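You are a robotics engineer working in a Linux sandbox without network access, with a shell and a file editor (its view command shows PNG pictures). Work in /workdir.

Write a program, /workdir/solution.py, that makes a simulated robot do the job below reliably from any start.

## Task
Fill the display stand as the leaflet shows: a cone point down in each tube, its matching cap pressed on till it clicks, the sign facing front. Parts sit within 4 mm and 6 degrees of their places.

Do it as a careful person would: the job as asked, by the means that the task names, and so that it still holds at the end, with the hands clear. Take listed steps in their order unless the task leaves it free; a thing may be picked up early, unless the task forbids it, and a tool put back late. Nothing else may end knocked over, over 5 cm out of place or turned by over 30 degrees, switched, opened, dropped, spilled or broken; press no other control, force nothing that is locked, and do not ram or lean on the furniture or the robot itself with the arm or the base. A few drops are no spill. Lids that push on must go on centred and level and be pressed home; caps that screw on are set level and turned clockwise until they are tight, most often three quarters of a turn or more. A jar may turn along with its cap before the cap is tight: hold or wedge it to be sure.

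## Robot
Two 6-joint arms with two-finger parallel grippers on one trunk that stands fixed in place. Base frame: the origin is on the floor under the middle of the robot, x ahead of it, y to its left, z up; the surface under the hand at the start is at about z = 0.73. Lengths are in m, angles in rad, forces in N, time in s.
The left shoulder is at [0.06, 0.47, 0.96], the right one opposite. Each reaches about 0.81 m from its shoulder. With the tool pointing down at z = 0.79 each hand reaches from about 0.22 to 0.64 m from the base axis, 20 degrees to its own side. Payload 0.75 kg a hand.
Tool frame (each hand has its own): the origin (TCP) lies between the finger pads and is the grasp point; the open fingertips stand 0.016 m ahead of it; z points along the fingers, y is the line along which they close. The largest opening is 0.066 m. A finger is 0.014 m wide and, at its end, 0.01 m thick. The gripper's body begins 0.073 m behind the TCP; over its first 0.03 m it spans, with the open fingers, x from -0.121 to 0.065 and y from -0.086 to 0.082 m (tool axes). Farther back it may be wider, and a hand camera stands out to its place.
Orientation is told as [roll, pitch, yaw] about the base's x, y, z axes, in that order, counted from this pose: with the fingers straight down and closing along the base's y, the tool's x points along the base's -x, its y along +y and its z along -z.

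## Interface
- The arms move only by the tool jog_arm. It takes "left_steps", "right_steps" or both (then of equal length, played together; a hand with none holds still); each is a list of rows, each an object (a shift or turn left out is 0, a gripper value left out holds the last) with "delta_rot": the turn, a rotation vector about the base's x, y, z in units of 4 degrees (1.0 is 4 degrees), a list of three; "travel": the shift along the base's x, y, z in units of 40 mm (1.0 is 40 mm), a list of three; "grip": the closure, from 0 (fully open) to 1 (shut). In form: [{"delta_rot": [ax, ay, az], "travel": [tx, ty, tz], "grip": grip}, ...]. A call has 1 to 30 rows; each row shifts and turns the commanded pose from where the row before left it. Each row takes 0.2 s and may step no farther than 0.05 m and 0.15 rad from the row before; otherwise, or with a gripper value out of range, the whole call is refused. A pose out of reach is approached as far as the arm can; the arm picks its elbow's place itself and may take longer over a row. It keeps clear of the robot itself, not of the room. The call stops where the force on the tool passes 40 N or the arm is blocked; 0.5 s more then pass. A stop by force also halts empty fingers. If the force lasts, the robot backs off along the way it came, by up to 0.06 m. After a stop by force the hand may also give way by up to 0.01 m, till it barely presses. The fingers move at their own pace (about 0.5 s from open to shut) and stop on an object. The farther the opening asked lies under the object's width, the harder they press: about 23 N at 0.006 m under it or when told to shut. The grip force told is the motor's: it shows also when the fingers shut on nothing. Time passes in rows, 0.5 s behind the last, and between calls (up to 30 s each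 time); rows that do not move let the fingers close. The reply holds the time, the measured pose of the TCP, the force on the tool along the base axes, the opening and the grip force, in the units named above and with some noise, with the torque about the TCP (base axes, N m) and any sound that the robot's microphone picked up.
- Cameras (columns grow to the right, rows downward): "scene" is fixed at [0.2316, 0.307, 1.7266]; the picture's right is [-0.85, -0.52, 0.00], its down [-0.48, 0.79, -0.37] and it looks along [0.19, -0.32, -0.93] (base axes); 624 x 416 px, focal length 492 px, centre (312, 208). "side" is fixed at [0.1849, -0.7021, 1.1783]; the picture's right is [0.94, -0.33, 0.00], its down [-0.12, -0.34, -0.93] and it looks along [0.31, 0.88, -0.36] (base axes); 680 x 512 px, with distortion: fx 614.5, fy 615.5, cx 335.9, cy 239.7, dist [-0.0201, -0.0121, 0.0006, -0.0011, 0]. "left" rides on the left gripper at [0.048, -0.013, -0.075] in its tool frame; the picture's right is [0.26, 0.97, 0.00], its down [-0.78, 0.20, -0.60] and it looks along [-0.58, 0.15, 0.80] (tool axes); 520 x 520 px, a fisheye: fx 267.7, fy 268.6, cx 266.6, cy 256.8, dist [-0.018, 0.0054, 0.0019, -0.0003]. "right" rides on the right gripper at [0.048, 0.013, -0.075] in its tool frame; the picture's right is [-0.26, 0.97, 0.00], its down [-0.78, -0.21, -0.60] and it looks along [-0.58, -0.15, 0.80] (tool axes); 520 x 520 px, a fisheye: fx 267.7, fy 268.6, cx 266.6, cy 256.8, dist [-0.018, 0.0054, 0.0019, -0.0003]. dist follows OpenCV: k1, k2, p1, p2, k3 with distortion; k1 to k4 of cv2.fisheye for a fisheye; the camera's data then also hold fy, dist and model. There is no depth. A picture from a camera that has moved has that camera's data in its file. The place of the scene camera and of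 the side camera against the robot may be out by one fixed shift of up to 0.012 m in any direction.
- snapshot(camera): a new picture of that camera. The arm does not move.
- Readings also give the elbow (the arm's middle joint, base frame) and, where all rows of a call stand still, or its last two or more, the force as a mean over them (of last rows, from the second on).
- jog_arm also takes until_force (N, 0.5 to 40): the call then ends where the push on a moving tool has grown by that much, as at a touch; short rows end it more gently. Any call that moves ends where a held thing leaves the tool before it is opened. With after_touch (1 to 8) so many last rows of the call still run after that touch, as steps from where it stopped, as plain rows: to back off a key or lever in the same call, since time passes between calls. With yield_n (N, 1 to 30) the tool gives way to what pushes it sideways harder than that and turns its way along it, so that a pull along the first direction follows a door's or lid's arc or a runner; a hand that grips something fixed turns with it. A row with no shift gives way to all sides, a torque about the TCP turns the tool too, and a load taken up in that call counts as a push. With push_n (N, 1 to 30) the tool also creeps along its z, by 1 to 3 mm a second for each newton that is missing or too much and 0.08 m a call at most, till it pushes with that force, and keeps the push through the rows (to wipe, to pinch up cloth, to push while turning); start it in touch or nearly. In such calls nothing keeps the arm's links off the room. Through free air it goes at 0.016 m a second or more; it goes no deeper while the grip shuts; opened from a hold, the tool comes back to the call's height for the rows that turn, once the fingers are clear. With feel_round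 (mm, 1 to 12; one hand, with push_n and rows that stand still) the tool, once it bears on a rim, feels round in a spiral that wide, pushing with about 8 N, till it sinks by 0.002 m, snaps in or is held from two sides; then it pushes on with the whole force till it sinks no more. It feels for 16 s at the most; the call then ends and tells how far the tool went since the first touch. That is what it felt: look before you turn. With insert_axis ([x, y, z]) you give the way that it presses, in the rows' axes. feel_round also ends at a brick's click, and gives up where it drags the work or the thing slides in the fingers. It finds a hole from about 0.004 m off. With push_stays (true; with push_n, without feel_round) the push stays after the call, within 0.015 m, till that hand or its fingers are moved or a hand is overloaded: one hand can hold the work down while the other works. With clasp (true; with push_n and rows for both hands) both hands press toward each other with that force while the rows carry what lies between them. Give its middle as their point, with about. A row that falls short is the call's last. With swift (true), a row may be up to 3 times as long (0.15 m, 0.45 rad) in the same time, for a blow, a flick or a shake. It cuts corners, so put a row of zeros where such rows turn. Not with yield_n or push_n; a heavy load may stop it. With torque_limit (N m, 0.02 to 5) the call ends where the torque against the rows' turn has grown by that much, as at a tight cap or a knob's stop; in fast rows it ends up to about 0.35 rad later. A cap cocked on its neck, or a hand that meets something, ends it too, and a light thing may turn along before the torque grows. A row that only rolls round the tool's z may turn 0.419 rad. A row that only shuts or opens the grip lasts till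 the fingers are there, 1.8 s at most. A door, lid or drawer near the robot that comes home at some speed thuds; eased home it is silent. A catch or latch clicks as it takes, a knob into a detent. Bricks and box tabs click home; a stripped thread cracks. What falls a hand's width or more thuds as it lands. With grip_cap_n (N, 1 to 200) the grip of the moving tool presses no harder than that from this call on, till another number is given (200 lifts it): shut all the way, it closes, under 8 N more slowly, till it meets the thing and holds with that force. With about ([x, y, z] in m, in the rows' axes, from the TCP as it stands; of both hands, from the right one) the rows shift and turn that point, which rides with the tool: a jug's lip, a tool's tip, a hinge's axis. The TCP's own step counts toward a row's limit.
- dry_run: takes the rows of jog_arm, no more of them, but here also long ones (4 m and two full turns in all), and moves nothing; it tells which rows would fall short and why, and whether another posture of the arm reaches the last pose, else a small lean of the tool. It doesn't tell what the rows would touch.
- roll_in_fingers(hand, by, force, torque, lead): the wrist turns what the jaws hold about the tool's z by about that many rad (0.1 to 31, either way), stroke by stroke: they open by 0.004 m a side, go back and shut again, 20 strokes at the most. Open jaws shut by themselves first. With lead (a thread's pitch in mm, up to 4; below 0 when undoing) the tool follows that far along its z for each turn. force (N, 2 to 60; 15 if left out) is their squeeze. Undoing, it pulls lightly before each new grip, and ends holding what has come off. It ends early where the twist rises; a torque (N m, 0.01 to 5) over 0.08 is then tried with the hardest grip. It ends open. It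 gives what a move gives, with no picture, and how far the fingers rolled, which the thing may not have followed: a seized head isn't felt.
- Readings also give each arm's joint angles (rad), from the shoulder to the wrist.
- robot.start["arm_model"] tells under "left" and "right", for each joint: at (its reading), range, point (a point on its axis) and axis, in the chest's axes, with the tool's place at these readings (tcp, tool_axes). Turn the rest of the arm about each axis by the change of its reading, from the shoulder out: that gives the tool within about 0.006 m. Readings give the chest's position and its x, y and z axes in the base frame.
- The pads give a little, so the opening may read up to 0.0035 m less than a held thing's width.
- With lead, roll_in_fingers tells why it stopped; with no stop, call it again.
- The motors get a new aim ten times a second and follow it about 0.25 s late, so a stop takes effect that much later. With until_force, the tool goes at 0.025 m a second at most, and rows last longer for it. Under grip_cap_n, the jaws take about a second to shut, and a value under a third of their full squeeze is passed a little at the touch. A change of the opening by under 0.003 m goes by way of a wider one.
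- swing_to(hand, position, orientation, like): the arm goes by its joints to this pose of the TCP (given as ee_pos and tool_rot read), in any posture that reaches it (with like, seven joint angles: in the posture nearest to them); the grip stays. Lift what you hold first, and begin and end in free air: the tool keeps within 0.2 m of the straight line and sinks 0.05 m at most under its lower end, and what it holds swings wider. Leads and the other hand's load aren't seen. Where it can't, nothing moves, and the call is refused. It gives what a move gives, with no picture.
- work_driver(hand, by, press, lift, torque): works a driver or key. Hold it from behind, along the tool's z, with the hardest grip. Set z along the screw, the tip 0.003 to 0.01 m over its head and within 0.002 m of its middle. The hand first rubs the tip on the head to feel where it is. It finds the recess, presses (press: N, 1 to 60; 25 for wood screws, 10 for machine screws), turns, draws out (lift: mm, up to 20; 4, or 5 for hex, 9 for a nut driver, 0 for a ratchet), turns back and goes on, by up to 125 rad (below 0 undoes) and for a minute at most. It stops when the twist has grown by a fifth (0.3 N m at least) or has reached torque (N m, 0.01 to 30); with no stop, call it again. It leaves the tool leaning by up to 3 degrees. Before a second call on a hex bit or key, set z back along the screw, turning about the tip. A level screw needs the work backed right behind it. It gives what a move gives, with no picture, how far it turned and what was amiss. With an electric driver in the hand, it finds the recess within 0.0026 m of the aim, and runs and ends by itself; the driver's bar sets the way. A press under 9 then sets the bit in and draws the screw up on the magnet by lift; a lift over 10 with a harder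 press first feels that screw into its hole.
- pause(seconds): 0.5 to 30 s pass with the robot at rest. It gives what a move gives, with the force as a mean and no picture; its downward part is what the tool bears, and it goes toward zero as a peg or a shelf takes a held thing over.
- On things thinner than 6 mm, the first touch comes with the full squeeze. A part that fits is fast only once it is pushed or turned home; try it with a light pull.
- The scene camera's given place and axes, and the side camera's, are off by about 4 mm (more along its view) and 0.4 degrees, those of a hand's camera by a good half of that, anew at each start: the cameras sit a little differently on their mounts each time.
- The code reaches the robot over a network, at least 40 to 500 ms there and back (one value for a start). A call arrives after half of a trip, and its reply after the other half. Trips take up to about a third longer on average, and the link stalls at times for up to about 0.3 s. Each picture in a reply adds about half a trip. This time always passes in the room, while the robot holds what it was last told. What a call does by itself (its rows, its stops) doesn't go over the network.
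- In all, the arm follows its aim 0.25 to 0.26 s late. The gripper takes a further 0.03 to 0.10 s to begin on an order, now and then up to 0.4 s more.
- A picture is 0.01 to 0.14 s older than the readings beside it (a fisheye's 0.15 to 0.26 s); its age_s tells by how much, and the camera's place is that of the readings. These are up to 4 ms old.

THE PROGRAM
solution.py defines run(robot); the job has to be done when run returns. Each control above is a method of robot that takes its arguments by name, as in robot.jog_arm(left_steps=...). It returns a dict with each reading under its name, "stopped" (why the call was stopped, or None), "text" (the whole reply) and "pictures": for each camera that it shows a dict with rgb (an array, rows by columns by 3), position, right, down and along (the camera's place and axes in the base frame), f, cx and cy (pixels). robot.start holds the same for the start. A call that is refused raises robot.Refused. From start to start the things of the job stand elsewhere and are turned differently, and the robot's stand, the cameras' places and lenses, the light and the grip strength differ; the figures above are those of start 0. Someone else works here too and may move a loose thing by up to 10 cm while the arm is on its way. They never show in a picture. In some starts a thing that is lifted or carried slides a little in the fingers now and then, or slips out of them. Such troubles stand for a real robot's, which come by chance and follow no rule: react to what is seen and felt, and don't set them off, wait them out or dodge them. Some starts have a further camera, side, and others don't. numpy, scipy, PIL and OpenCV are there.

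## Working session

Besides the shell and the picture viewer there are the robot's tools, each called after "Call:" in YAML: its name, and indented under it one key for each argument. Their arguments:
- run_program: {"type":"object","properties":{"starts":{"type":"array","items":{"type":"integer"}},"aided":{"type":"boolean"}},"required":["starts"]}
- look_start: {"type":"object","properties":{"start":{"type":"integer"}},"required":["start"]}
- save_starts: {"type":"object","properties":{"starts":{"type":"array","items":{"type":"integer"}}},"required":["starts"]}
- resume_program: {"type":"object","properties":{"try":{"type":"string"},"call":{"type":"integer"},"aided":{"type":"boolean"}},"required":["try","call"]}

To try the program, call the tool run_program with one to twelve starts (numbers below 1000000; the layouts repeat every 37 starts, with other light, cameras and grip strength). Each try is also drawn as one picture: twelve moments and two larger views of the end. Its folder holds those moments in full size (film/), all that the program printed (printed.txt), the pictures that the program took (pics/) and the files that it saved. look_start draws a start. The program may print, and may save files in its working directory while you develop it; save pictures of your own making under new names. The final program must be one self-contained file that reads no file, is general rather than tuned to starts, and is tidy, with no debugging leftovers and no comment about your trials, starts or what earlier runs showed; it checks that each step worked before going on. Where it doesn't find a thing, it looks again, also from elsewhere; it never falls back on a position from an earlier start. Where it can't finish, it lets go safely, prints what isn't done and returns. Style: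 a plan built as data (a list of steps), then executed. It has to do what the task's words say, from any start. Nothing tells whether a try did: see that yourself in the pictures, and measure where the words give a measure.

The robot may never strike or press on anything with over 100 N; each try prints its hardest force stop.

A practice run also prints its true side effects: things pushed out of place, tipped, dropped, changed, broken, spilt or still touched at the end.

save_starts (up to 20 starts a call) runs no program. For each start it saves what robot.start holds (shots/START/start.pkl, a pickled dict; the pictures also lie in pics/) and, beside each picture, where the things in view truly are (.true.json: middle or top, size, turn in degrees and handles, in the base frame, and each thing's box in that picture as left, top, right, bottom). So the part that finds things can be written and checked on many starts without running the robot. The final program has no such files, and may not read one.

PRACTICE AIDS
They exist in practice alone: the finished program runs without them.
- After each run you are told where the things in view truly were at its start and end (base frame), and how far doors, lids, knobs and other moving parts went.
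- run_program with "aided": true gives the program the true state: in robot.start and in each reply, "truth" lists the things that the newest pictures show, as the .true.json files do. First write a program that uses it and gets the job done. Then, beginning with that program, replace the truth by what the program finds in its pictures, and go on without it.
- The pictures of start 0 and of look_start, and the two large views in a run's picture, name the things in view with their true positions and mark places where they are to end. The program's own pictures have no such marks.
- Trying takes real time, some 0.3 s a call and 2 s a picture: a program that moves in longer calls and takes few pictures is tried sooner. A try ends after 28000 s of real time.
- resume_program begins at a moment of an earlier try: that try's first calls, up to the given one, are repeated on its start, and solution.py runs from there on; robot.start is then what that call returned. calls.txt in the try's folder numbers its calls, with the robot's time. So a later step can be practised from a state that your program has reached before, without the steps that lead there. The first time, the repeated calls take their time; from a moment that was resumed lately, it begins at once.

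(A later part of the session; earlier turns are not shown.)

```bash
cd /workdir; ls; wc -l src/*.py
```

```text
__pycache__
calib.pkl
calib2.pkl
dev.py
devsol.py
dump.py
exp.py
geomfit.py
mont.py
pics
plot.py
runs
shots
show.py
solution.py
src
start0
t1.py
t10.py
t11.py
t12.py
t13.py
t14.py
t15.py
t16.py
t17.py
t18.py
t19.py
t2.py
t20.py
t21.py
t22.py
t23.py
t24.py
t25.py
t26.py
t27.py
t28.py
t29.py
t3.py
t30.py
t31.py
t32.py
t33.py
t34.py
t4.py
t5.py
t6.py
t7.py
t8.py
t9.py
truth.py
v
  139 src/a_geom.py
   73 src/b_kin.py
  166 src/c_edges.py
  165 src/d_shapes.py
  300 src/e_world.py
  144 src/f_find.py
  174 src/g_arm.py
  186 src/h_plan.py
  369 src/j_job.py
   38 src/tracer.py
 1754 total
```

```bash
cd /workdir; cat src/j_job.py
```

```text
from h_plan import *  # DEV

# --------------------------------------------------------------- the job

PARK = {side: pose(TOOL_DOWN, [0.25, -0.47 * SIDE[side], 1.03]) for side in SIDE}
LOOKOUTS = [("left", (0.42, 0.15)), ("right", (0.45, -0.15)), ("left", (0.3, 0.3)), ("left", (0.26, 0.1)),
            ("left", (0.58, 0.25)), ("right", (0.3, -0.25)), ("right", (0.6, -0.1)), ("right", (0.3, 0.0))]
HOLE_DEPTH = 0.0278
CONE_IN_TUBE, CAP_ON_TUBE = 0.004, 0.108
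SEATED = np.array([0.0004, 0.0004, 0.0005, 0.012, 0.012, 0])
NUDGED = np.array([0.0007, 0.0007, 0, 0, 0, 0.008])
SHOVED = np.array([0.005, 0.005, 0, 0, 0, 0.05])


@dataclass
class Carry:
    """A held part and the place, in another body's axes, that it is on its way to."""
    arm: Arm
    part: Body
    base: Body
    place: np.ndarray

    def aim(self, up=0.0):
        """The tool pose that has the part this high over its place."""
        return shifted(self.base.pose() @ self.place, up * UP) @ inv(self.part.local_pose())

    def height(self):
        return self.part.foot[2] - (self.base.pose() @ self.place)[2, 3]


class Job:
    def __init__(self, robot):
        self.robot, self.world = robot, World()
        world = self.world
        self.arms = {side: Arm(robot, world, side) for side in SIDE}
        self.cameras = {name: world.allot([0.008] * 3 + [0.005] * 3)
                        for name in ("scene", "side") if name in robot.start["pictures"]}
        self.stand, self.leaflet = Body(world, "stand", STAND), Body(world, "leaflet", LEAFLET)
        self.cone_rack, self.tube_rack = Body(world, "cone rack", CONE_RACK), Body(world, "tube rack", TUBE_RACK)
        self.holder = Body(world, "sign holder", SIGN_HOLDER)
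        self.blocks = [self.stand, self.cone_rack, self.tube_rack, self.holder]
        self.parts = [Body(world, colour + " cap", CAP, colour) for colour in COLOURS * 2]
        for rack, name, shape in ((self.tube_rack, "tube", TUBE), (self.cone_rack, "cone", CONE), (self.holder, "sign", SIGN)):
            for seat in rack.shape.seats:
                self.parts.append(Body(world, name, shape))
                self.parts[-1].put(rack, pose(None, seat), SEATED)
        self.colours = None
        self.placed = {}

    # ---- getting about

    def hulls(self, arm):
        part = self.held(arm)
        return loaded(part.shape, part.local_pose()) if part else hand_solid(round(arm.hand.opening, 3))

    def held(self, arm):
        return next((part for part in self.parts if part.parent is arm.hand), None)

    def rise(self, arm):
        T = arm.hand.pose()
        high = Room(self.world).raised(T, self.hulls(arm))
        if high[2, 3] > T[2, 3] + 0.003:
            arm.move(high)

    def travel(self, arm, goal, opening=None):
        """Rise, and cross over everything to a tool pose; the other arm makes way first."""
        other = self.other(arm)
        if goal is not PARK[arm.side] and extent(gap(PARK[other.side], other.hand.pose())) > 0.06:
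            self.park(other)
        self.rise(arm)
        arm.follow(plan_route(Room(self.world), arm, goal, self.hulls(arm)), opening=opening)

    def other(self, arm):
        return next(other for other in self.arms.values() if other is not arm)

    def park(self, arm):
        self.travel(arm, PARK[arm.side])

    # ---- looking

    def check(self, view, body, least, samples=20, **how):
        """Narrow a body's place by a view. False where it isn't there, None where too little of it is in view."""
        sighting = self.world.sight(view, body, **how)
        trace("sight", name=body.name, sighting=sighting, slot=body.slot)  # DEV
        if len(sighting.hits) < samples:
            return None
        if sighting.share < least or sighting.surprise > 5:
            return False
        self.world.accept(sighting)
        return True

    def observe(self, arm, focus=None):
        """Take a picture with a hand's camera and correct it by the blocks nearby; the focus has to be in its place."""
        view = arm.look()
        eye = view.camera()[:3, 3]
        for block in sorted(self.blocks, key=lambda b: b is not focus):
            if not block.known or (block is not focus and np.linalg.norm(block.foot - eye) > 0.3):
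                continue
            if self.check(view, block, 0.7, samples=40) is False and block is focus:
                self.world.loosen(block, SHOVED)
                if not self.check(view, block, 0.7):
                    self.refind(view, block)
        return view

    def refind(self, view, body):
        """Seek a body near the place that it has gone from."""
        was = body.pose()
        body.lose()
        find(view, body, around(was[:3, 3], 0.13), yaw_of(was))
        raise Trouble(f"the {body.name} is not where it was")

    def view_of(self, arm, point, far, turn=0.0, tilt=0.0, focus=None):
        T = plan_view(Room(self.world), arm.hand, point, far, turn, tilt)
        if T is None:
            return None
        self.travel(arm, T, opening=None if self.held(arm) else FULL_OPENING)
        return self.observe(arm, focus)

    def views(self):
        """Pictures of the table: from the fixed cameras with the arms parked, then from the hands' lookouts."""
        for arm in self.arms.values():
            self.park(arm)
        for name, slot in self.cameras.items():
            view = View(self.world, Picture(self.robot.snapshot(camera=name)["pictures"][name]), slot)
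            trace("room", view=view)  # DEV
            for block in self.blocks:
                if block.known:
                    self.check(view, block, 0.7)
            yield view
        for side, spot in LOOKOUTS:
            view = self.view_of(self.arms[side], np.r_[spot, TABLE], 0.28)
            if view:
                yield view

    def survey(self):
        """Find everything on the table and read the leaflet's plan of the stand."""
        needed = self.blocks[:3] + [self.leaflet, self.holder]
        for view in self.views():
            for body in needed + [part for part in self.parts if part.shape is CAP]:
                if not body.known:
                    find(view, body)
            if self.leaflet.known and not self.colours:
                spots = LEAFLET.dots[:, None] + 0.003 * ALL_WAYS
                colours = [colour_at(view, apply(self.leaflet.pose(), P)) for P in spots]
                self.colours = colours if all(colours.count(colour) == 2 for colour in COLOURS) else None
            if self.colours and all(body.known for body in needed):
                return
        raise Trouble("not found: " + (", ".join(body.name for body in needed if not body.known) or "the leaflet's plan"))

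    def calibrate(self, side):
        """Learn how far an arm's readings are out, from views of the stand."""
        arm, seen = self.arms[side], 0
        for far, turn, tilt in ((0.2, 0, 0.1), (0.15, 0.5, 0.3), (0.13, -0.4, 0.5), (0.2, 0.3, 0.0), (0.16, -0.2, 0.2)):
            view = self.view_of(arm, self.stand.top, far, turn, tilt, focus=self.stand)
            if view and seen == 0:
                self.world.accept(self.world.sight_fingers(view))
            seen += view is not None
            if seen == 3:
                return
        raise Trouble(f"the {side} hand can't get a view of the stand")

    def sort_cones(self):
        """Tell the colours of the cones in their rack."""
        cones = [part for part in self.parts if part.shape is CONE]
        for far, turn, tilt in ((0.15, 0, 0.3), (0.15, 0.6, 0.4), (0.15, -0.6, 0.4)):
            view = self.view_of(self.arms["right"], self.cone_rack.top + 0.04 * UP, far, turn, tilt, focus=self.cone_rack)
            for cone in cones if view else ():
                P = apply(cone.pose(), np.outer(np.linspace(0.06, 0.1, 9), UP))
                cone.colour = colour_at(view, P[~self.world.hidden(view.camera()[:3, 3], P, but=(cone,))]) or cone.colour
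            if all(sum(cone.colour == colour for cone in cones) == 2 for colour in COLOURS):
                return
        raise Trouble("the cones' colours can't be told")

    # ---- taking and carrying

    def fetch(self, shape, colour, targets, but=()):
        """Take the loose part of this kind that is the easiest to bring to a target. Returns the arm and the part."""
        loose = [p for p in self.parts if p.shape is shape and p.colour == colour and p not in self.placed.values()]
        for arm in self.arms.values():
            if self.held(arm) in loose:
                return arm, self.held(arm)
        best = np.inf, None, None, None
        for part in loose:
            if part.known:
                cost, hand, G = plan_rod_grasp(self.world.hands.values(), part, targets, but, best[0])
                best = (cost, hand, G, part) if hand else best
        cost, hand, G, part = best
        if part is None:
            raise Trouble("no part is within reach")
        trace("note", text=f"fetch {part.name} {hand.side} cost {cost:.2f} tilt {np.degrees(np.arccos(-G[2, 2])):.0f}")  # DEV
        self.take(self.arms[hand.side], part, G)
        return self.arms[hand.side], part

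    def take(self, arm, part, G):
        """Pick a part up by the grasp G, after looking at it from above."""
        grip, rack = GRIPS[part.shape], part.parent
        self.travel(arm, Room(self.world).raised(part.pose() @ G, hand_solid(grip.opening)), opening=grip.opening)
        self.spot(arm, part)
        if arm.hand.pose()[2, 3] > (part.pose() @ G)[2, 3] + 0.06:
            arm.move(shifted(part.pose() @ G, 0.03 * UP))
            self.spot(arm, part)
        T = part.pose() @ G
        arm.move(shifted(T, 0.022 * UP), T, step=[FAST, SLOW])
        arm.settle(T, 0.0015)
        arm.jaws(0, grip.force)
        self.attach(arm, part, G)
        if rack:
            self.world.loosen(rack, NUDGED)
        self.feel(arm, part)
        T = arm.hand.pose()
        arm.move(shifted(T, 0.03 * UP), Room(self.world).raised(T, self.hulls(arm)), step=[SLOW, FAST])
        self.feel(arm, part)

    def spot(self, arm, part):
        """Make sure of the place of a part that is to be taken."""
        view = self.observe(arm, part.parent)
        if part.parent is None and not self.check(view, part, 0.7):
            self.refind(view, part)
        if part.shape is CONE:
            self.check(view, part, 0.55)

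    def attach(self, arm, part, G):
        """Note that the jaws have shut on a part: they centre it and set it square to them."""
        local = inv(G)
        pinch = apply(inv(arm.hand.pose()) @ part.pose() @ G, PINCH)
        local = shifted(local, (pinch - PINCH) * [1, 0, 1])
        if part.shape is not SIGN:
            local = spun(local, np.arctan2(-G[0, 1], G[1, 1]))
        part.put(arm.hand, local, [0.001, 0.0004, 0.001, 0.008, 0.015, 0])

    def feel(self, arm, part):
        """The jaws' opening must be the part's width."""
        if not -0.004 < arm.hand.opening - GRIPS[part.shape].width < 0.002:
            part.lose()
            raise Trouble(f"the {part.name} is not in the hand")

    def bring(self, arm, part, base, places, mouth, but=()):
        """Carry a held part to just over the mouth of one of some (cost, place) pairs on a base."""
        room = Room(self.world, but)
        targets = [(extra, base.pose() @ place) for extra, place in places]
        _, index, spin = plan_placing(room, arm.hand, part.shape, part.local_pose(), targets)
        if index is None:
            raise Trouble(f"the {part.name} can't be brought to its place")
        carry = Carry(arm, part, base, spun(places[index][1], spin))
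        self.travel(arm, room.raised(carry.aim(), self.hulls(arm)))
        self.line_up(carry)
        arm.move(carry.aim(mouth + 0.008))
        self.line_up(carry)
        arm.move(carry.aim(mouth + 0.003), step=CREEP)
        arm.settle(carry.aim(mouth + 0.003), 0.0009)
        return carry

    def line_up(self, carry):
        """Measure the held part and what it goes into."""
        self.feel(carry.arm, carry.part)
        view = self.observe(carry.arm, self.stand)
        self.check(view, carry.part, 0.5, samples=15, through=[p for p in self.parts if p.shape is TUBE])
        if carry.base is not self.stand:
            self.check(view, carry.base, 0.6, through=[p for p in self.parts if p.parent is carry.base])

    def let_go(self, carry, place):
        """Open the jaws, draw back and look at the part in its place."""
        arm, part = carry.arm, carry.part
        arm.jaws(GRIPS[part.shape].opening)
        part.put(carry.base, place, SEATED)
        self.world.loosen(self.stand, NUDGED)
        arm.move(shifted(arm.hand.pose(), 0.035 * UP), step=SLOW)
        view = self.observe(arm, self.stand)
        self.check(view, part, 0.5, through=[carry.base] if part.shape is CONE else [])
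        return view

    # ---- the steps

    def set_tube(self, seat):
        place = pose(None, STAND.seats[seat])
        arm, tube = self.fetch(TUBE, None, [(0, self.stand.pose() @ place)])
        carry = self.bring(arm, tube, self.stand, [(0, place)], HOLE_DEPTH)
        arm.move(carry.aim(HOLE_DEPTH - 0.011), step=CREEP, touching=True)
        trace("note", text=f"tube in: height {carry.height() * 1000:.1f}")  # DEV
        if carry.height() > HOLE_DEPTH - 0.005:
            raise Trouble("the tube catches on the rim of its hole")
        arm.move(carry.aim(0.0), step=SLOW, touching=True)
        trace("note", text=f"tube down: height {carry.height() * 1000:.1f}")  # DEV
        self.let_go(carry, place)
        self.placed[TUBE, seat] = tube

    def set_cone(self, seat):
        tube = self.placed[TUBE, seat]
        places = [(20 * more, pose(None, (0.036 + more) * UP)) for more in (0, 0.012, 0.024, 0.036)]
        arm, cone = self.fetch(CONE, self.colours[seat], [(extra, tube.pose() @ place) for extra, place in places])
        carry = self.bring(arm, cone, tube, places, TUBE.height - 0.036)
        arm.move(carry.aim(), step=2 * SLOW, touching=True)
        trace("note", text=f"cone down: height {carry.height() * 1000:.1f}")  # DEV
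        self.let_go(carry, pose(None, CONE_IN_TUBE * UP))
        self.placed[CONE, seat] = cone

    def set_cap(self, seat):
        tube, place = self.placed[TUBE, seat], pose(None, CAP_ON_TUBE * UP)
        but = (tube, self.placed[CONE, seat])
        arm, cap = self.fetch(CAP, self.colours[seat], [(0, tube.pose() @ place)], but)
        carry = self.bring(arm, cap, tube, [(0, place)], TUBE.height - CAP_ON_TUBE, but)
        arm.move(carry.aim(0.002), step=CREEP, touching=True)
        force, clicked = 0, False
        while force < 25 and not clicked:
            arm.press(carry.aim(), tube.top, force + np.array([1.5, 3.5, 5]))
            force, clicked = force + 5, "snap" in str(arm.reply.get("heard"))
            trace("note", text=f"press {force}: {(gap(carry.aim(), arm.hand.pose()) * 1000).round(1)} {arm.reply.get('heard')}")  # DEV
        arm.press(arm.hand.pose(), tube.top, [force / 2, 0, -2])
        if not clicked:
            raise Trouble("the cap has not clicked")
        self.let_go(carry, place)
        self.placed[CAP, seat] = cap

    def seat_order(self, side):
        """The lower tier before the upper, each from the far end, so that the hand passes over the least."""
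        far = np.linalg.norm(apply(self.stand.pose(), STAND.seats) - SHOULDER[side], axis=1)
        return sorted(range(len(far)), key=lambda seat: (STAND.seats[seat, 2], -far[seat]))

    def finish(self):
        for arm in self.arms.values():
            self.park(arm)

    def recover(self):
        for arm in self.arms.values():
            if not self.held(arm):
                arm.jaws(max(arm.hand.opening, 0.03))
            self.rise(arm)


@dataclass
class Step:
    label: str
    action: object
    args: tuple = ()


def opening_steps(job):
    return [Step("find the things and read the leaflet", job.survey)] + [
        Step(f"learn the {side} arm's errors", job.calibrate, (side,)) for side in ("right", "left")]


def filling_steps(job):
    return ([Step(f"stand a tube in hole {seat + 1}", job.set_tube, (seat,)) for seat in job.seat_order("left")]
            + [Step("tell the cones' colours", job.sort_cones)]
            + [Step(f"put a {job.colours[seat]} cone in tube {seat + 1}", job.set_cone, (seat,)) for seat in job.seat_order("right")]
            + [Step(f"press a {job.colours[seat]} cap on tube {seat + 1}", job.set_cap, (seat,)) for seat in job.seat_order("left")]
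            + [Step("take the hands clear", job.finish)])


def execute(job, steps):
    for step in steps:
        trace("note", text="== " + step.label)  # DEV
        for _ in range(3):
            try:
                step.action(*step.args)
                break
            except Trouble as trouble:
                print(f"{step.label}: {trouble}")
                trace("note", text=f"TROUBLE {trouble}")  # DEV
                job.recover()
        else:
            return False
    return True


def run(robot):
    job = Job(robot)
    if execute(job, opening_steps(job)) and execute(job, filling_steps(job)):
        print("done")
```

```bash
cd /workdir; cat src/a_geom.py src/b_kin.py src/c_edges.py src/d_shapes.py
```

```text
"""Fill the display stand: tubes, cones, caps and sign, in the leaflet's order."""
import itertools
from dataclasses import dataclass, field
from functools import cached_property, lru_cache

import cv2
import numpy as np
from scipy import ndimage, optimize
from scipy.spatial import ConvexHull
from scipy.spatial.transform import Rotation

# ---------------------------------------------------------------- geometry

UP = np.array([0.0, 0.0, 1.0])
TOOL_DOWN = np.diag([-1.0, 1.0, -1.0])


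def unit(v):
    v = np.asarray(v, float)
    return v / np.maximum(np.linalg.norm(v, axis=-1, keepdims=True), 1e-12)


def wrap(a):
    return (a + np.pi) % (2 * np.pi) - np.pi


def rot(v):
    return cv2.Rodrigues(np.asarray(v, float))[0]


def rotvec(R):
    return Rotation.from_matrix(R).as_rotvec()


def pose(R=None, p=(0, 0, 0)):
    T = np.eye(4)
    if R is not None:
        T[:3, :3] = R
    T[:3, 3] = p
    return T


def flat_pose(x, y, yaw, z):
    return pose(rot([0, 0, yaw]), [x, y, z])


def yaw_of(T):
    return np.arctan2(T[1, 0], T[0, 0])


def inv(T):
    return pose(T[:3, :3].T, -T[:3, :3].T @ T[:3, 3])


def apply(T, P):
    return np.asarray(P, float) @ T[:3, :3].T + T[:3, 3]


def shifted(T, d):
    return pose(T[:3, :3], T[:3, 3] + d)


def nudged(T, v):
    """T shifted by v[:3] and turned about its own origin by v[3:], in the outer axes."""
    return pose(rot(v[3:]) @ T[:3, :3], T[:3, 3] + v[:3])


def gap(A, B):
    """The shift and turn that take A to B."""
    return np.r_[B[:3, 3] - A[:3, 3], rotvec(B[:3, :3] @ A[:3, :3].T)]


def tool_axes(heading, tilt):
    """Fingers pointing along the heading, tilted up from straight down; the jaws close level."""
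    return rot([0, 0, heading]) @ rot([0, -tilt, 0]) @ TOOL_DOWN


def nearest_rotation(M):
    U, _, Vt = np.linalg.svd(M)
    return U @ Vt


class Picture:
    """A picture with its lens; T is the camera's pose as the robot tells it."""

    def __init__(self, data):
        self.rgb = np.ascontiguousarray(data["rgb"])
        self.height, self.width = self.rgb.shape[:2]
        self.focal = np.array([data["f"], data.get("fy", data["f"])], float)
        self.centre = np.array([data["cx"], data["cy"]], float) - 0.5
        self.fisheye = data.get("model") == "fisheye"
        self.dist = np.array(data.get("dist", np.zeros(5)), float)
        axes = np.column_stack([data["right"], data["down"], data["along"]])
        self.T = pose(nearest_rotation(axes), data["position"])

    def _fisheye_radius(self, angle):
        s, k = angle * angle, self.dist
        return angle * (1 + s * (k[0] + s * (k[1] + s * (k[2] + s * k[3]))))

    def _distort(self, xy):
        k1, k2, p1, p2, k3 = self.dist
        x, y = xy[..., 0], xy[..., 1]
        s = np.minimum(x * x + y * y, 1.5)
        g = 1 + s * (k1 + s * (k2 + s * k3))
        return np.stack([x * g + 2 * p1 * x * y + p2 * (s + 2 * x * x),
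                         y * g + p1 * (s + 2 * y * y) + 2 * p2 * x * y], -1)

    def pixels(self, P):
        """Pixels of points given in the camera's axes."""
        if self.fisheye:
            r = np.maximum(np.hypot(P[..., 0], P[..., 1]), 1e-9)
            angle = np.minimum(np.arctan2(r, P[..., 2]), 1.6)
            xy = P[..., :2] * (self._fisheye_radius(angle) / r)[..., None]
        else:
            xy = self._distort(P[..., :2] / np.maximum(P[..., 2:], 1e-3))
        return xy * self.focal + self.centre

    def rays(self, px):
        """Unit rays of pixels, in the camera's axes."""
        xy = (np.asarray(px, float) - self.centre) / self.focal
        if self.fisheye:
            r = np.maximum(np.linalg.norm(xy, axis=-1), 1e-9)
            angle = r.copy()
            for _ in range(5):
                angle = angle + r - self._fisheye_radius(angle)
            return np.concatenate([xy * (np.sin(angle) / r)[..., None], np.cos(angle)[..., None]], -1)
        plain = xy.copy()
        for _ in range(5):
            plain = plain + xy - self._distort(plain)
        return unit(np.concatenate([plain, np.ones_like(plain[..., :1])], -1))

    def project(self, camera, P):
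        return self.pixels((np.asarray(P, float) - camera[:3, 3]) @ camera[:3, :3])

    def on_level(self, camera, px, z):
        """Where the rays of pixels meet the level z."""
        d = self.rays(px) @ camera[:3, :3].T
        reach = (z - camera[2, 3]) / np.minimum(d[..., 2], -1e-3)
        return camera[:3, 3] + d * reach[..., None]
from a_geom import *  # DEV

# -------------------------------------------------------------- kinematics

SIDE = {"left": -1.0, "right": 1.0}
SHOULDER = {"left": np.array([0.06, 0.47, 0.96]), "right": np.array([0.06, -0.47, 0.96])}
UPPER_ARM = np.array([0.06, 0.0, 0.3])
FOREARM = 0.3
HAND_LENGTH = 0.1997
FLANGE_TO_TOOL = np.array([[0.0, 0.0, 1.0], [0.0, 1.0, 0.0], [-1.0, 0.0, 0.0]])
JOINT_AXES = np.eye(3)[[2, 1, 1, 0, 1, 0]]
JOINT_LOW = np.array([-3.05, -1.81, -1.53, -3.05, -1.83, -3.05])
JOINT_HIGH = np.array([3.05, 1.22, 1.53, 3.05, 2.19, 3.05])
LINKS = np.array([[0, 0, 0], UPPER_ARM, [0, 0, 0], [FOREARM, 0, 0], [0, 0, 0], [HAND_LENGTH, 0, 0]])


def joints_from_reading(hand, angles):
    s = SIDE[hand]
    return np.array([s * angles[0], angles[1], angles[3] - np.pi / 2, s * angles[4], angles[5], s * angles[6]])


def chain(hand, q):
    """Each joint's axis and place, and the tool's pose."""
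    R, p = np.eye(3), SHOULDER[hand]
    axes, places = [], []
    for axis, angle, link in zip(JOINT_AXES, q, LINKS):
        axes.append(R @ axis)
        places.append(p)
        R = R @ rot(axis * angle)
        p = p + R @ link
    return np.array(axes), np.array(places), pose(R @ FLANGE_TO_TOOL, p)


def forward(hand, q):
    return chain(hand, q)[2]


def jacobian(hand, q):
    axes, places, T = chain(hand, q)
    return np.vstack([np.cross(axes, T[:3, 3] - places).T, axes.T])


def inverse(hand, T, near=None):
    """Joint angles, elbow up, for a tool pose; None where it is out of reach."""
    w = T[:3, 3] - HAND_LENGTH * T[:3, 2] - SHOULDER[hand]
    upper, far = np.linalg.norm(UPPER_ARM), np.linalg.norm(w)
    cosine = (far ** 2 - upper ** 2 - FOREARM ** 2) / (2 * upper * FOREARM)
    if abs(cosine) > 0.995:
        return None
    bend = np.arccos(cosine)
    rise = np.arctan2(w[2], np.hypot(w[0], w[1])) + np.arctan2(FOREARM * np.sin(bend), upper + FOREARM * cosine)
    crook = np.arctan2(UPPER_ARM[2], UPPER_ARM[0])
    q = [np.arctan2(w[1], w[0]), crook - rise, bend - crook]
    M = (rot([0, 0, q[0]]) @ rot([0, q[1] + q[2], 0])).T @ T[:3, :3] @ FLANGE_TO_TOOL.T
    wrist = np.array([np.arctan2(M[1, 0], -M[2, 0]), np.arccos(np.clip(M[0, 0], -1, 1)), np.arctan2(M[0, 1], M[0, 2])])
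    flipped = np.array([wrap(wrist[0] + np.pi), -wrist[1], wrap(wrist[2] + np.pi)])
    if near is not None and np.abs(flipped - near[3:]).sum() < np.abs(wrist - near[3:]).sum():
        wrist = flipped
    return np.r_[q, wrist]


def weight_torques(hand, q):
    """The torque that the links' weight puts on each joint."""
    axes, places, T = chain(hand, q)
    lumps = [(1, 0.8, 0.27 * places[1] + 0.73 * places[2]),
             (2, 0.74, 0.38 * places[2] + 0.62 * places[4]),
             (4, 0.12, apply(T, [0, 0, -0.15])),
             (5, 0.6, apply(T, [-0.024, 0, -0.09]))]
    torques = np.zeros(6)
    for last, mass, centre in lumps:
        moments = np.cross(centre - places[:last + 1], -9.81 * mass * UP)
        torques[:last + 1] += np.sum(moments * axes[:last + 1], axis=1)
    return torques
from b_kin import *  # DEV

# ------------------------------------------------- fitting outlines to pictures
#
# An outline is an array of samples, each three vectors in a body's own axes: a point on an edge,
# the edge's direction and the way to its brighter side (zero where either side may be brighter).


def samples(points, along, bright=0.0):
    points = np.asarray(points, float)
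    return np.stack([points, np.broadcast_to(along, points.shape), np.broadcast_to(bright, points.shape)], 1)


def line(a, b, bright=0.0, step=0.004):
    a, b = np.asarray(a, float), np.asarray(b, float)
    n = max(2, int(np.linalg.norm(b - a) / step))
    return samples(a + np.outer((np.arange(n) + 0.5) / n, b - a), unit(b - a), bright)


def ring(centre, radius, bright=0.0, n=20, start=0.0, sweep=2 * np.pi):
    """A level circle or arc; bright is +1 where the outside is the brighter, -1 where the inside is."""
    a = start + sweep * (np.arange(n) + 0.5) / n
    out = np.column_stack([np.cos(a), np.sin(a), np.zeros(n)])
    return samples(centre + radius * out, np.cross(UP, out), bright * out)


def flanks(eye, foot, top, r_foot, r_top, bright=0.0, step=0.004):
    """The two contour lines of a round rod, as seen from the eye."""
    foot, top = np.asarray(foot, float), np.asarray(top, float)
    axis = unit(top - foot)
    across = (eye - foot) - axis * ((eye - foot) @ axis)
    radius_at_eye = r_foot + (r_top - r_foot) * ((eye - foot) @ axis) / np.linalg.norm(top - foot)
    cosine = radius_at_eye / max(np.linalg.norm(across), 1e-9)
    if abs(cosine) > 0.9:
        return np.zeros((0, 3, 3))
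    outs = [cosine * unit(across) + s * np.sqrt(1 - cosine ** 2) * np.cross(axis, unit(across)) for s in (1, -1)]
    return np.concatenate([line(foot + r_foot * o, top + r_top * o, bright * o, step) for o in outs])


def box_edges(low, high, step=0.004, floor=True):
    """The top, upright and (with floor) bottom edges of a box."""
    corners = [(low[0], low[1]), (high[0], low[1]), (high[0], high[1]), (low[0], high[1])]
    parts = []
    for a, b in zip(corners, corners[1:] + corners[:1]):
        parts += [line((*a, high[2]), (*b, high[2]), step=step), line((*a, low[2]), (*a, high[2]), step=step)]
        if floor:
            parts.append(line((*a, low[2]), (*b, low[2]), step=2 * step))
    return np.concatenate(parts)


def moved(T, outline):
    out = outline @ T[:3, :3].T
    out[:, 0] += T[:3, 3]
    return out


def behind_box(eye, P, low, high, slack=0.0004):
    """Which points the box hides from the eye."""
    d = P - eye
    d = np.where(np.abs(d) < 1e-9, 1e-9, d)
    a, b = (np.asarray(low) + slack - eye) / d, (np.asarray(high) - slack - eye) / d
    enter, leave = np.minimum(a, b).max(-1), np.maximum(a, b).min(-1)
    return (enter < leave) & (enter < 1) & (leave > 0)


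def behind_rod(eye, P, foot, top, radius):
    """Which points a round rod with flat ends hides from the eye."""
    length = np.linalg.norm(top - foot)
    axis = (top - foot) / length
    d, e = P - eye, eye - foot
    dz, ez = d @ axis, e @ axis
    dz = np.where(np.abs(dz) < 1e-9, 1e-9, dz)
    dr, er = d - dz[..., None] * axis, e - ez * axis
    a = np.maximum(np.sum(dr * dr, -1), 1e-12)
    middle = -(dr @ er) / a
    square = middle ** 2 - (er @ er - radius ** 2) / a
    half = np.sqrt(np.maximum(square, 0))
    enter = np.maximum(middle - half, np.minimum(-ez / dz, (length - ez) / dz))
    leave = np.minimum(middle + half, np.maximum(-ez / dz, (length - ez) / dz))
    return (square > 0) & (enter < leave) & (enter < 1) & (leave > 0)


def read_at(image, px):
    """The image's values at pixels, interpolated."""
    flat = np.asarray(px, np.float32).reshape(-1, 2)
    rows = -(-len(flat) // 1024)
    grid = np.zeros((max(rows, 1) * 1024, 2), np.float32)
    grid[:len(flat)] = flat
    values = cv2.remap(image, grid.reshape(-1, 1024, 2), None, cv2.INTER_LINEAR, borderMode=cv2.BORDER_REPLICATE)
    return values.reshape((-1,) + image.shape[2:])[:len(flat)].reshape(np.shape(px)[:-1] + image.shape[2:])


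def in_frame(picture, px, margin=4):
    inside = np.all((px > margin) & (px < np.array([picture.width, picture.height]) - 1 - margin), -1)
    if picture.fisheye:
        inside &= np.linalg.norm(px - picture.centre, axis=-1) < 272 - margin
    return inside


def edge_profiles(picture, outline, reach, faint=0.04):
    """For an outline in the camera's axes: pixels, normals, offsets and how edge-like the picture is at each."""
    px = picture.pixels(outline[:, 0])
    along = unit(picture.pixels(outline[:, 0] + 1e-4 * outline[:, 1]) - px)
    normal = along[:, ::-1] * [1, -1]
    polarity = np.sign(np.sum((picture.pixels(outline[:, 0] + 1e-4 * outline[:, 2]) - px) * normal, 1))
    offsets = np.arange(-reach - 2, reach + 2.01, 0.5)
    grid = (px[:, None, None] + offsets[None, :, None, None] * normal[:, None, None]
            + np.array([-1.3, 0, 1.3])[None, None, :, None] * along[:, None, None])
    values = read_at(picture.rgb.astype(np.float32), grid).mean(2)
    slope = 2 * ndimage.gaussian_filter1d(values, 1.3, axis=1, order=1, mode="nearest")
    steep = np.linalg.norm(slope, axis=2) / np.sqrt(3)
    steep *= (polarity[:, None] == 0) | (slope.sum(2) * polarity[:, None] > 0)
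    level = ndimage.uniform_filter1d(values.mean(2), 9, axis=1) + 25
    contrast = steep / level / faint
    return px, normal, offsets, steep, contrast ** 2 / (1 + contrast ** 2)


def edge_candidates(offsets, steep, strength):
    """The subpixel offset of each profile's peaks, and their strengths (zero off the peaks)."""
    before, at, after = steep[:, :-2], steep[:, 1:-1], steep[:, 2:]
    peak = (at > before) & (at >= after)
    fine = np.clip(0.25 * (before - after) / np.minimum(before - 2 * at + after, -1e-9), -0.3, 0.3)
    weight = strength[:, 1:-1] * peak
    best = np.argsort(-weight, axis=1)[:, :5]
    return np.take_along_axis(offsets[1:-1] + fine, best, 1), np.take_along_axis(weight, best, 1)


@dataclass
class Fit:
    x: np.ndarray
    cov: np.ndarray
    hits: np.ndarray
    outline: np.ndarray

    @property  # DEV
    def share(self):  # DEV
        return float(self.hits.mean()) if len(self.hits) else 0.0  # DEV


def fit_outline(picture, select, x, prior_cov, reaches=(6, 2.5), faint=0.04, sample_noise=1.0):
    """Adjust x, whose prior is zero with this covariance, till an outline lies on the picture's edges.

    select(x) settles which samples are in view and returns a function from x to them, in the camera's axes.
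    """
    prior = np.linalg.inv(prior_cov)
    x, info, hits = np.array(x, float), prior, np.zeros(0)
    for reach in reaches:
        place = select(x)
        outline = place(x)
        if len(outline) < 4:
            return Fit(0 * x, prior_cov, np.zeros(0, bool), outline)
        px, normal, *profiles = edge_profiles(picture, outline, reach, faint)
        found, strength = edge_candidates(*profiles)
        J = np.column_stack([np.sum((picture.pixels(place(x + 1e-5 * e)[:, 0]) - px) * normal, 1) / 1e-5
                             for e in np.eye(len(x))])
        step = np.zeros(len(x))
        for spread in np.geomspace(0.6 * reach, max(0.6, 0.15 * reach), 7):
            weight = strength * np.exp(-0.5 * ((found - (J @ step)[:, None]) / spread) ** 2)
            total = weight.sum(1)
            aim = (weight * found).sum(1) / np.maximum(total, 1e-9)
            trust = total / (total + 0.25) / max(sample_noise, spread) ** 2
            info = prior + (J.T * trust) @ J
            step = np.linalg.solve(info, (J.T * trust) @ aim - prior @ x)
        hits = ((np.abs(found - (J @ step)[:, None]) < 1.0) * strength).max(1) > 0.3
        x = x + step
    return Fit(x, np.linalg.inv(info), hits, place(x))
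from c_edges import *  # DEV

# ------------------------------------------------------------------ shapes
#
# Each shape stands on the origin of its own axes, z up.

TABLE = 0.73


def lattice(low, high, z, step):
    """Points that cover a level rectangle."""
    xs, ys = (np.linspace(a, b, int((b - a) / step) + 2) for a, b in zip(low[:2], high[:2]))
    return np.array([(x, y, z) for x in xs for y in ys])


class Block:
    """Boxes with an outline, patches of colour to know them by, and the seats that hold parts."""

    def __init__(self, boxes, edges, patches, seats=(), symmetry=2):
        self.boxes = np.array(boxes, float)
        self.edges, self.patches, self.symmetry = edges, patches, symmetry
        self.seats = np.array(seats, float)
        self.height = self.boxes[:, 1, 2].max()
        self.skin = np.concatenate([edges[:, 0]] + [lattice(low, high, high[2], 0.012) for low, high in self.boxes])
        self.top_edges = edges[(np.abs(edges[:, 1, 2]) < 0.01) & (edges[:, 0, 2] > 0.01)]

    def outline(self, eye):
        return self.edges[~self.hides(eye, self.edges[:, 0], slack=0.0004, lift=0.002)]

    def hides(self, eye, P, slack=-0.001, lift=0.0):
        sunk = np.any([np.all((P > low + 1e-4) & (P < high - 1e-4), -1) for low, high in self.boxes], 0)
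        P = P + lift * sunk[..., None] * UP
        return np.any([behind_box(eye, P, low, high, slack) for low, high in self.boxes], 0)


class Rod:
    """A round part, straight or tapered."""

    def __init__(self, height, r_foot, r_top):
        self.height, self.r_foot, self.r_top = height, r_foot, r_top
        self.skin = np.concatenate([ring(k * height * UP, r_foot + k * (r_top - r_foot), n=10)[:, 0]
                                    for k in np.linspace(0, 1, int(height / 0.008) + 2)])

    def outline(self, eye):
        top, toward = self.height * UP, np.arctan2(eye[1], eye[0])
        parts = [flanks(eye, 0 * UP, top, self.r_foot, self.r_top, step=self.height / 24 + 0.001)]
        for centre, radius, whole in ((top, self.r_top, eye[2] > self.height), (0 * UP, self.r_foot, eye[2] < 0)):
            if whole:
                parts.append(ring(centre, radius, n=24))
            elif np.hypot(eye[0], eye[1]) > 1.2 * radius > 0.004:
                parts.append(ring(centre, radius, n=10, start=toward - 1.3, sweep=2.6))
        return np.concatenate(parts)

    def hides(self, eye, P):
        return behind_rod(eye, P, 0 * UP, self.height * UP, max(self.r_foot, self.r_top) + 0.001)


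class Leaflet:
    """An A3 sheet that leans back on its easel, facing -y, with the origin under its plan of the stand."""

    lean, symmetry, height = 0.5, 1, 0.266

    def __init__(self):
        corners = self.on_sheet([(-0.064, 0.0105), (0.064, 0.0105), (0.064, 0.117), (-0.064, 0.117)])
        rim = self.on_sheet([(-0.334, 0.297), (-0.334, 0), (0.086, 0), (0.086, 0.297)])
        middle = corners.mean(0)
        panel = [line(a, b, unit((a + b) / 2 - middle)) for a, b in zip(corners, np.roll(corners, 1, 0))]
        self.edges = np.concatenate(panel + [line(a, b, step=0.01) for a, b in zip(rim, rim[1:])])
        self.top_edges = np.concatenate([panel[0][::3], panel[1], panel[2][::3], panel[3]])
        self.dots = self.on_sheet([(u, v) for v in (0.052, 0.095) for u in (-0.039, 0, 0.039)])
        self.patches = [("dark", self.on_sheet([(u, v) for u in np.linspace(-0.056, 0.056, 7) for v in (0.032, 0.074)])),
                        ("paper", self.on_sheet([(u, v) for u in (-0.072, 0.074) for v in (0.032, 0.074)]))]
        self.skin = self.on_sheet(lattice((-0.334, 0), (0.086, 0.297), 0, 0.015)[:, :2])

    def on_sheet(self, uv):
        return np.asarray(uv) @ [[1, 0, 0], [0, np.sin(self.lean), np.cos(self.lean)]] + 0.005 * UP

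    def outline(self, eye):
        return self.edges

    def hides(self, eye, P):
        R = rot([-self.lean, 0, 0])
        return behind_box(eye @ R, P @ R, (-0.334, -0.003, 0), (0.086, 0.003, 0.302), -0.002)


def stand_shape():
    """Three tiers, lowest at the front (-y): a slot for the sign, then two rows of holes."""
    half = 0.075
    profile = [(-0.06, 0), (-0.06, 0.016), (-0.036, 0.016), (-0.036, 0.036),
               (0.012, 0.036), (0.012, 0.056), (0.06, 0.056), (0.06, 0)]
    holes = np.array([(x, y, z) for y, z in ((-0.012, 0.036), (0.036, 0.056)) for x in (-0.046, 0, 0.046)])
    edges = [line((-half, *profile[k]), (half, *profile[k])) for k in (1, 3, 5, 6)]
    edges += [line((x, *a), (x, *b)) for x in (-half, half) for a, b in zip(profile, profile[1:])]
    edges += [ring(hole - 0.0016 * UP, 0.0101, bright=1) for hole in holes]
    boxes = [((-half, y, 0), (half, 0.06, z)) for y, z in profile[1:6:2]]
    between = np.concatenate([holes + [x, 0, 0] for x in (-0.02, 0.02)] + [holes[:3] * [1.4, 0, 0] + [0, -0.048, 0.016]])
    return Block(boxes, np.concatenate(edges), [("green", between)], holes - 0.0278 * UP, symmetry=1)


def rack_shape(half, height, colour, seats, hole=0.0):
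    low, high = np.array([-half[0], -half[1], 0]), np.array([half[0], half[1], height])
    rims = [ring(np.array([x, y, height]), hole, n=12) for x, y, _ in seats if hole]
    return Block([(low, high)], np.concatenate([box_edges(low, high)] + rims),
                 [(colour, lattice(low + 0.007, high - 0.007, height, 0.04))], seats)


def sign_shape():
    low, high = (-0.045, -0.0015, 0), (0.045, 0.0015, 0.042)
    return Block([(low, high)], box_edges(low, high, step=0.003), [])


STAND = stand_shape()
TUBE_RACK = rack_shape((0.072, 0.048), 0.0305, "slate",
                       [(x, y, 0.006) for y in (-0.023, 0.023) for x in (-0.046, 0, 0.046)], hole=0.01)
CONE_RACK = rack_shape((0.0417, 0.0712), 0.034, "brown",
                       [(x, y, 0.008) for y in (-0.045, 0, 0.045) for x in (-0.019, 0.019)])
SIGN_HOLDER = rack_shape((0.055, 0.025), 0.0148, "brown", [(0, 0, 0.006)])
SIGN = sign_shape()
LEAFLET = Leaflet()
TUBE = Rod(0.117, 0.0095, 0.0095)
CONE = Rod(0.109, 0.002, 0.0065)
CAP = Rod(0.015, 0.0118, 0.0118)
for _n in "STAND TUBE_RACK CONE_RACK SIGN_HOLDER SIGN LEAFLET TUBE CONE CAP".split(): globals()[_n].tag = _n  # DEV
Block.__reduce__ = Rod.__reduce__ = Leaflet.__reduce__ = lambda self: self.tag  # DEV

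# The hand, in the tool's axes. The fingers lie a little off the tool's axis, toward the camera.

FINGER_X = 0.0038
FINGER_END = 0.016
FULL_OPENING = 0.066
CAMERA_MOUNT = {"left": pose(rot([-0.544, -0.4185, 1.264]), [0.0477, -0.0127, -0.0755]),
                "right": pose(rot([-0.448, -0.5825, 1.759]), [0.0477, 0.0127, -0.0755])}
HAND_BALLS = np.array([(0, 0, -0.01, 0.025), (0, 0, -0.05, 0.045), (0, 0.04, -0.11, 0.06), (0, -0.04, -0.11, 0.06),
                       (0.05, 0, -0.09, 0.035), (-0.085, 0, -0.12, 0.05), (0, 0, -0.17, 0.045)])


def frustum(*sections):
    """The corners of rectangles (x0, x1, y0, y1, z)."""
    return np.array([(x, y, z) for x0, x1, y0, y1, z in sections for x in (x0, x1) for y in (y0, y1)])


def hand_hulls(opening):
    """Convex pieces of the hand, the fingers' first."""
    finger = [frustum((-0.0048, 0.0048, 0, 0.002, FINGER_END), (-0.0253, 0.017, 0.0056, 0.027, -0.04)),
              frustum((-0.028, 0.02, 0.005, 0.026, -0.04), (-0.028, 0.025, 0.006, 0.028, -0.05),
                      (-0.028, 0.024, 0.008, 0.032, -0.075))]
    hulls = [(piece + [FINGER_X, opening / 2, 0]) * [1, s, 1] for piece in finger for s in (1, -1)]
    return hulls + [frustum((-0.034, 0.034, -0.078, 0.078, -0.074), (-0.04, 0.04, -0.078, 0.078, -0.16)),
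                    frustum((0.03, 0.066, -0.035, 0.035, -0.072), (0.03, 0.066, -0.035, 0.035, -0.1)),
                    frustum((-0.121, -0.04, -0.026, 0.026, -0.095), (-0.121, -0.04, -0.026, 0.026, -0.15)),
                    frustum((-0.03, 0.03, -0.03, 0.03, -0.16), (-0.03, 0.03, -0.03, 0.03, -0.225))]


def finger_outline(eye, opening):
    """The edges of the fingertips that stand out against the table."""
    edges = []
    for s in (1, -1):
        def at(x, y, z):
            return FINGER_X + x, s * (opening / 2 + y), z
        out = np.array([0.0, s, 0.0])
        edges.append(line(at(0.0048, 0.0019, FINGER_END), at(0.0104, 0.0143, -0.012), out, 0.002))
        if s * eye[1] < opening / 2 - 0.003:
            edges.append(line(at(-0.0048, -0.0001, FINGER_END), at(-0.0253, 0.0056, -0.04), -out, 0.0025))
            edges.append(line(at(-0.004, -0.0001, FINGER_END), at(0.004, -0.0001, FINGER_END), -out, 0.0015))
    return np.concatenate(edges)
```

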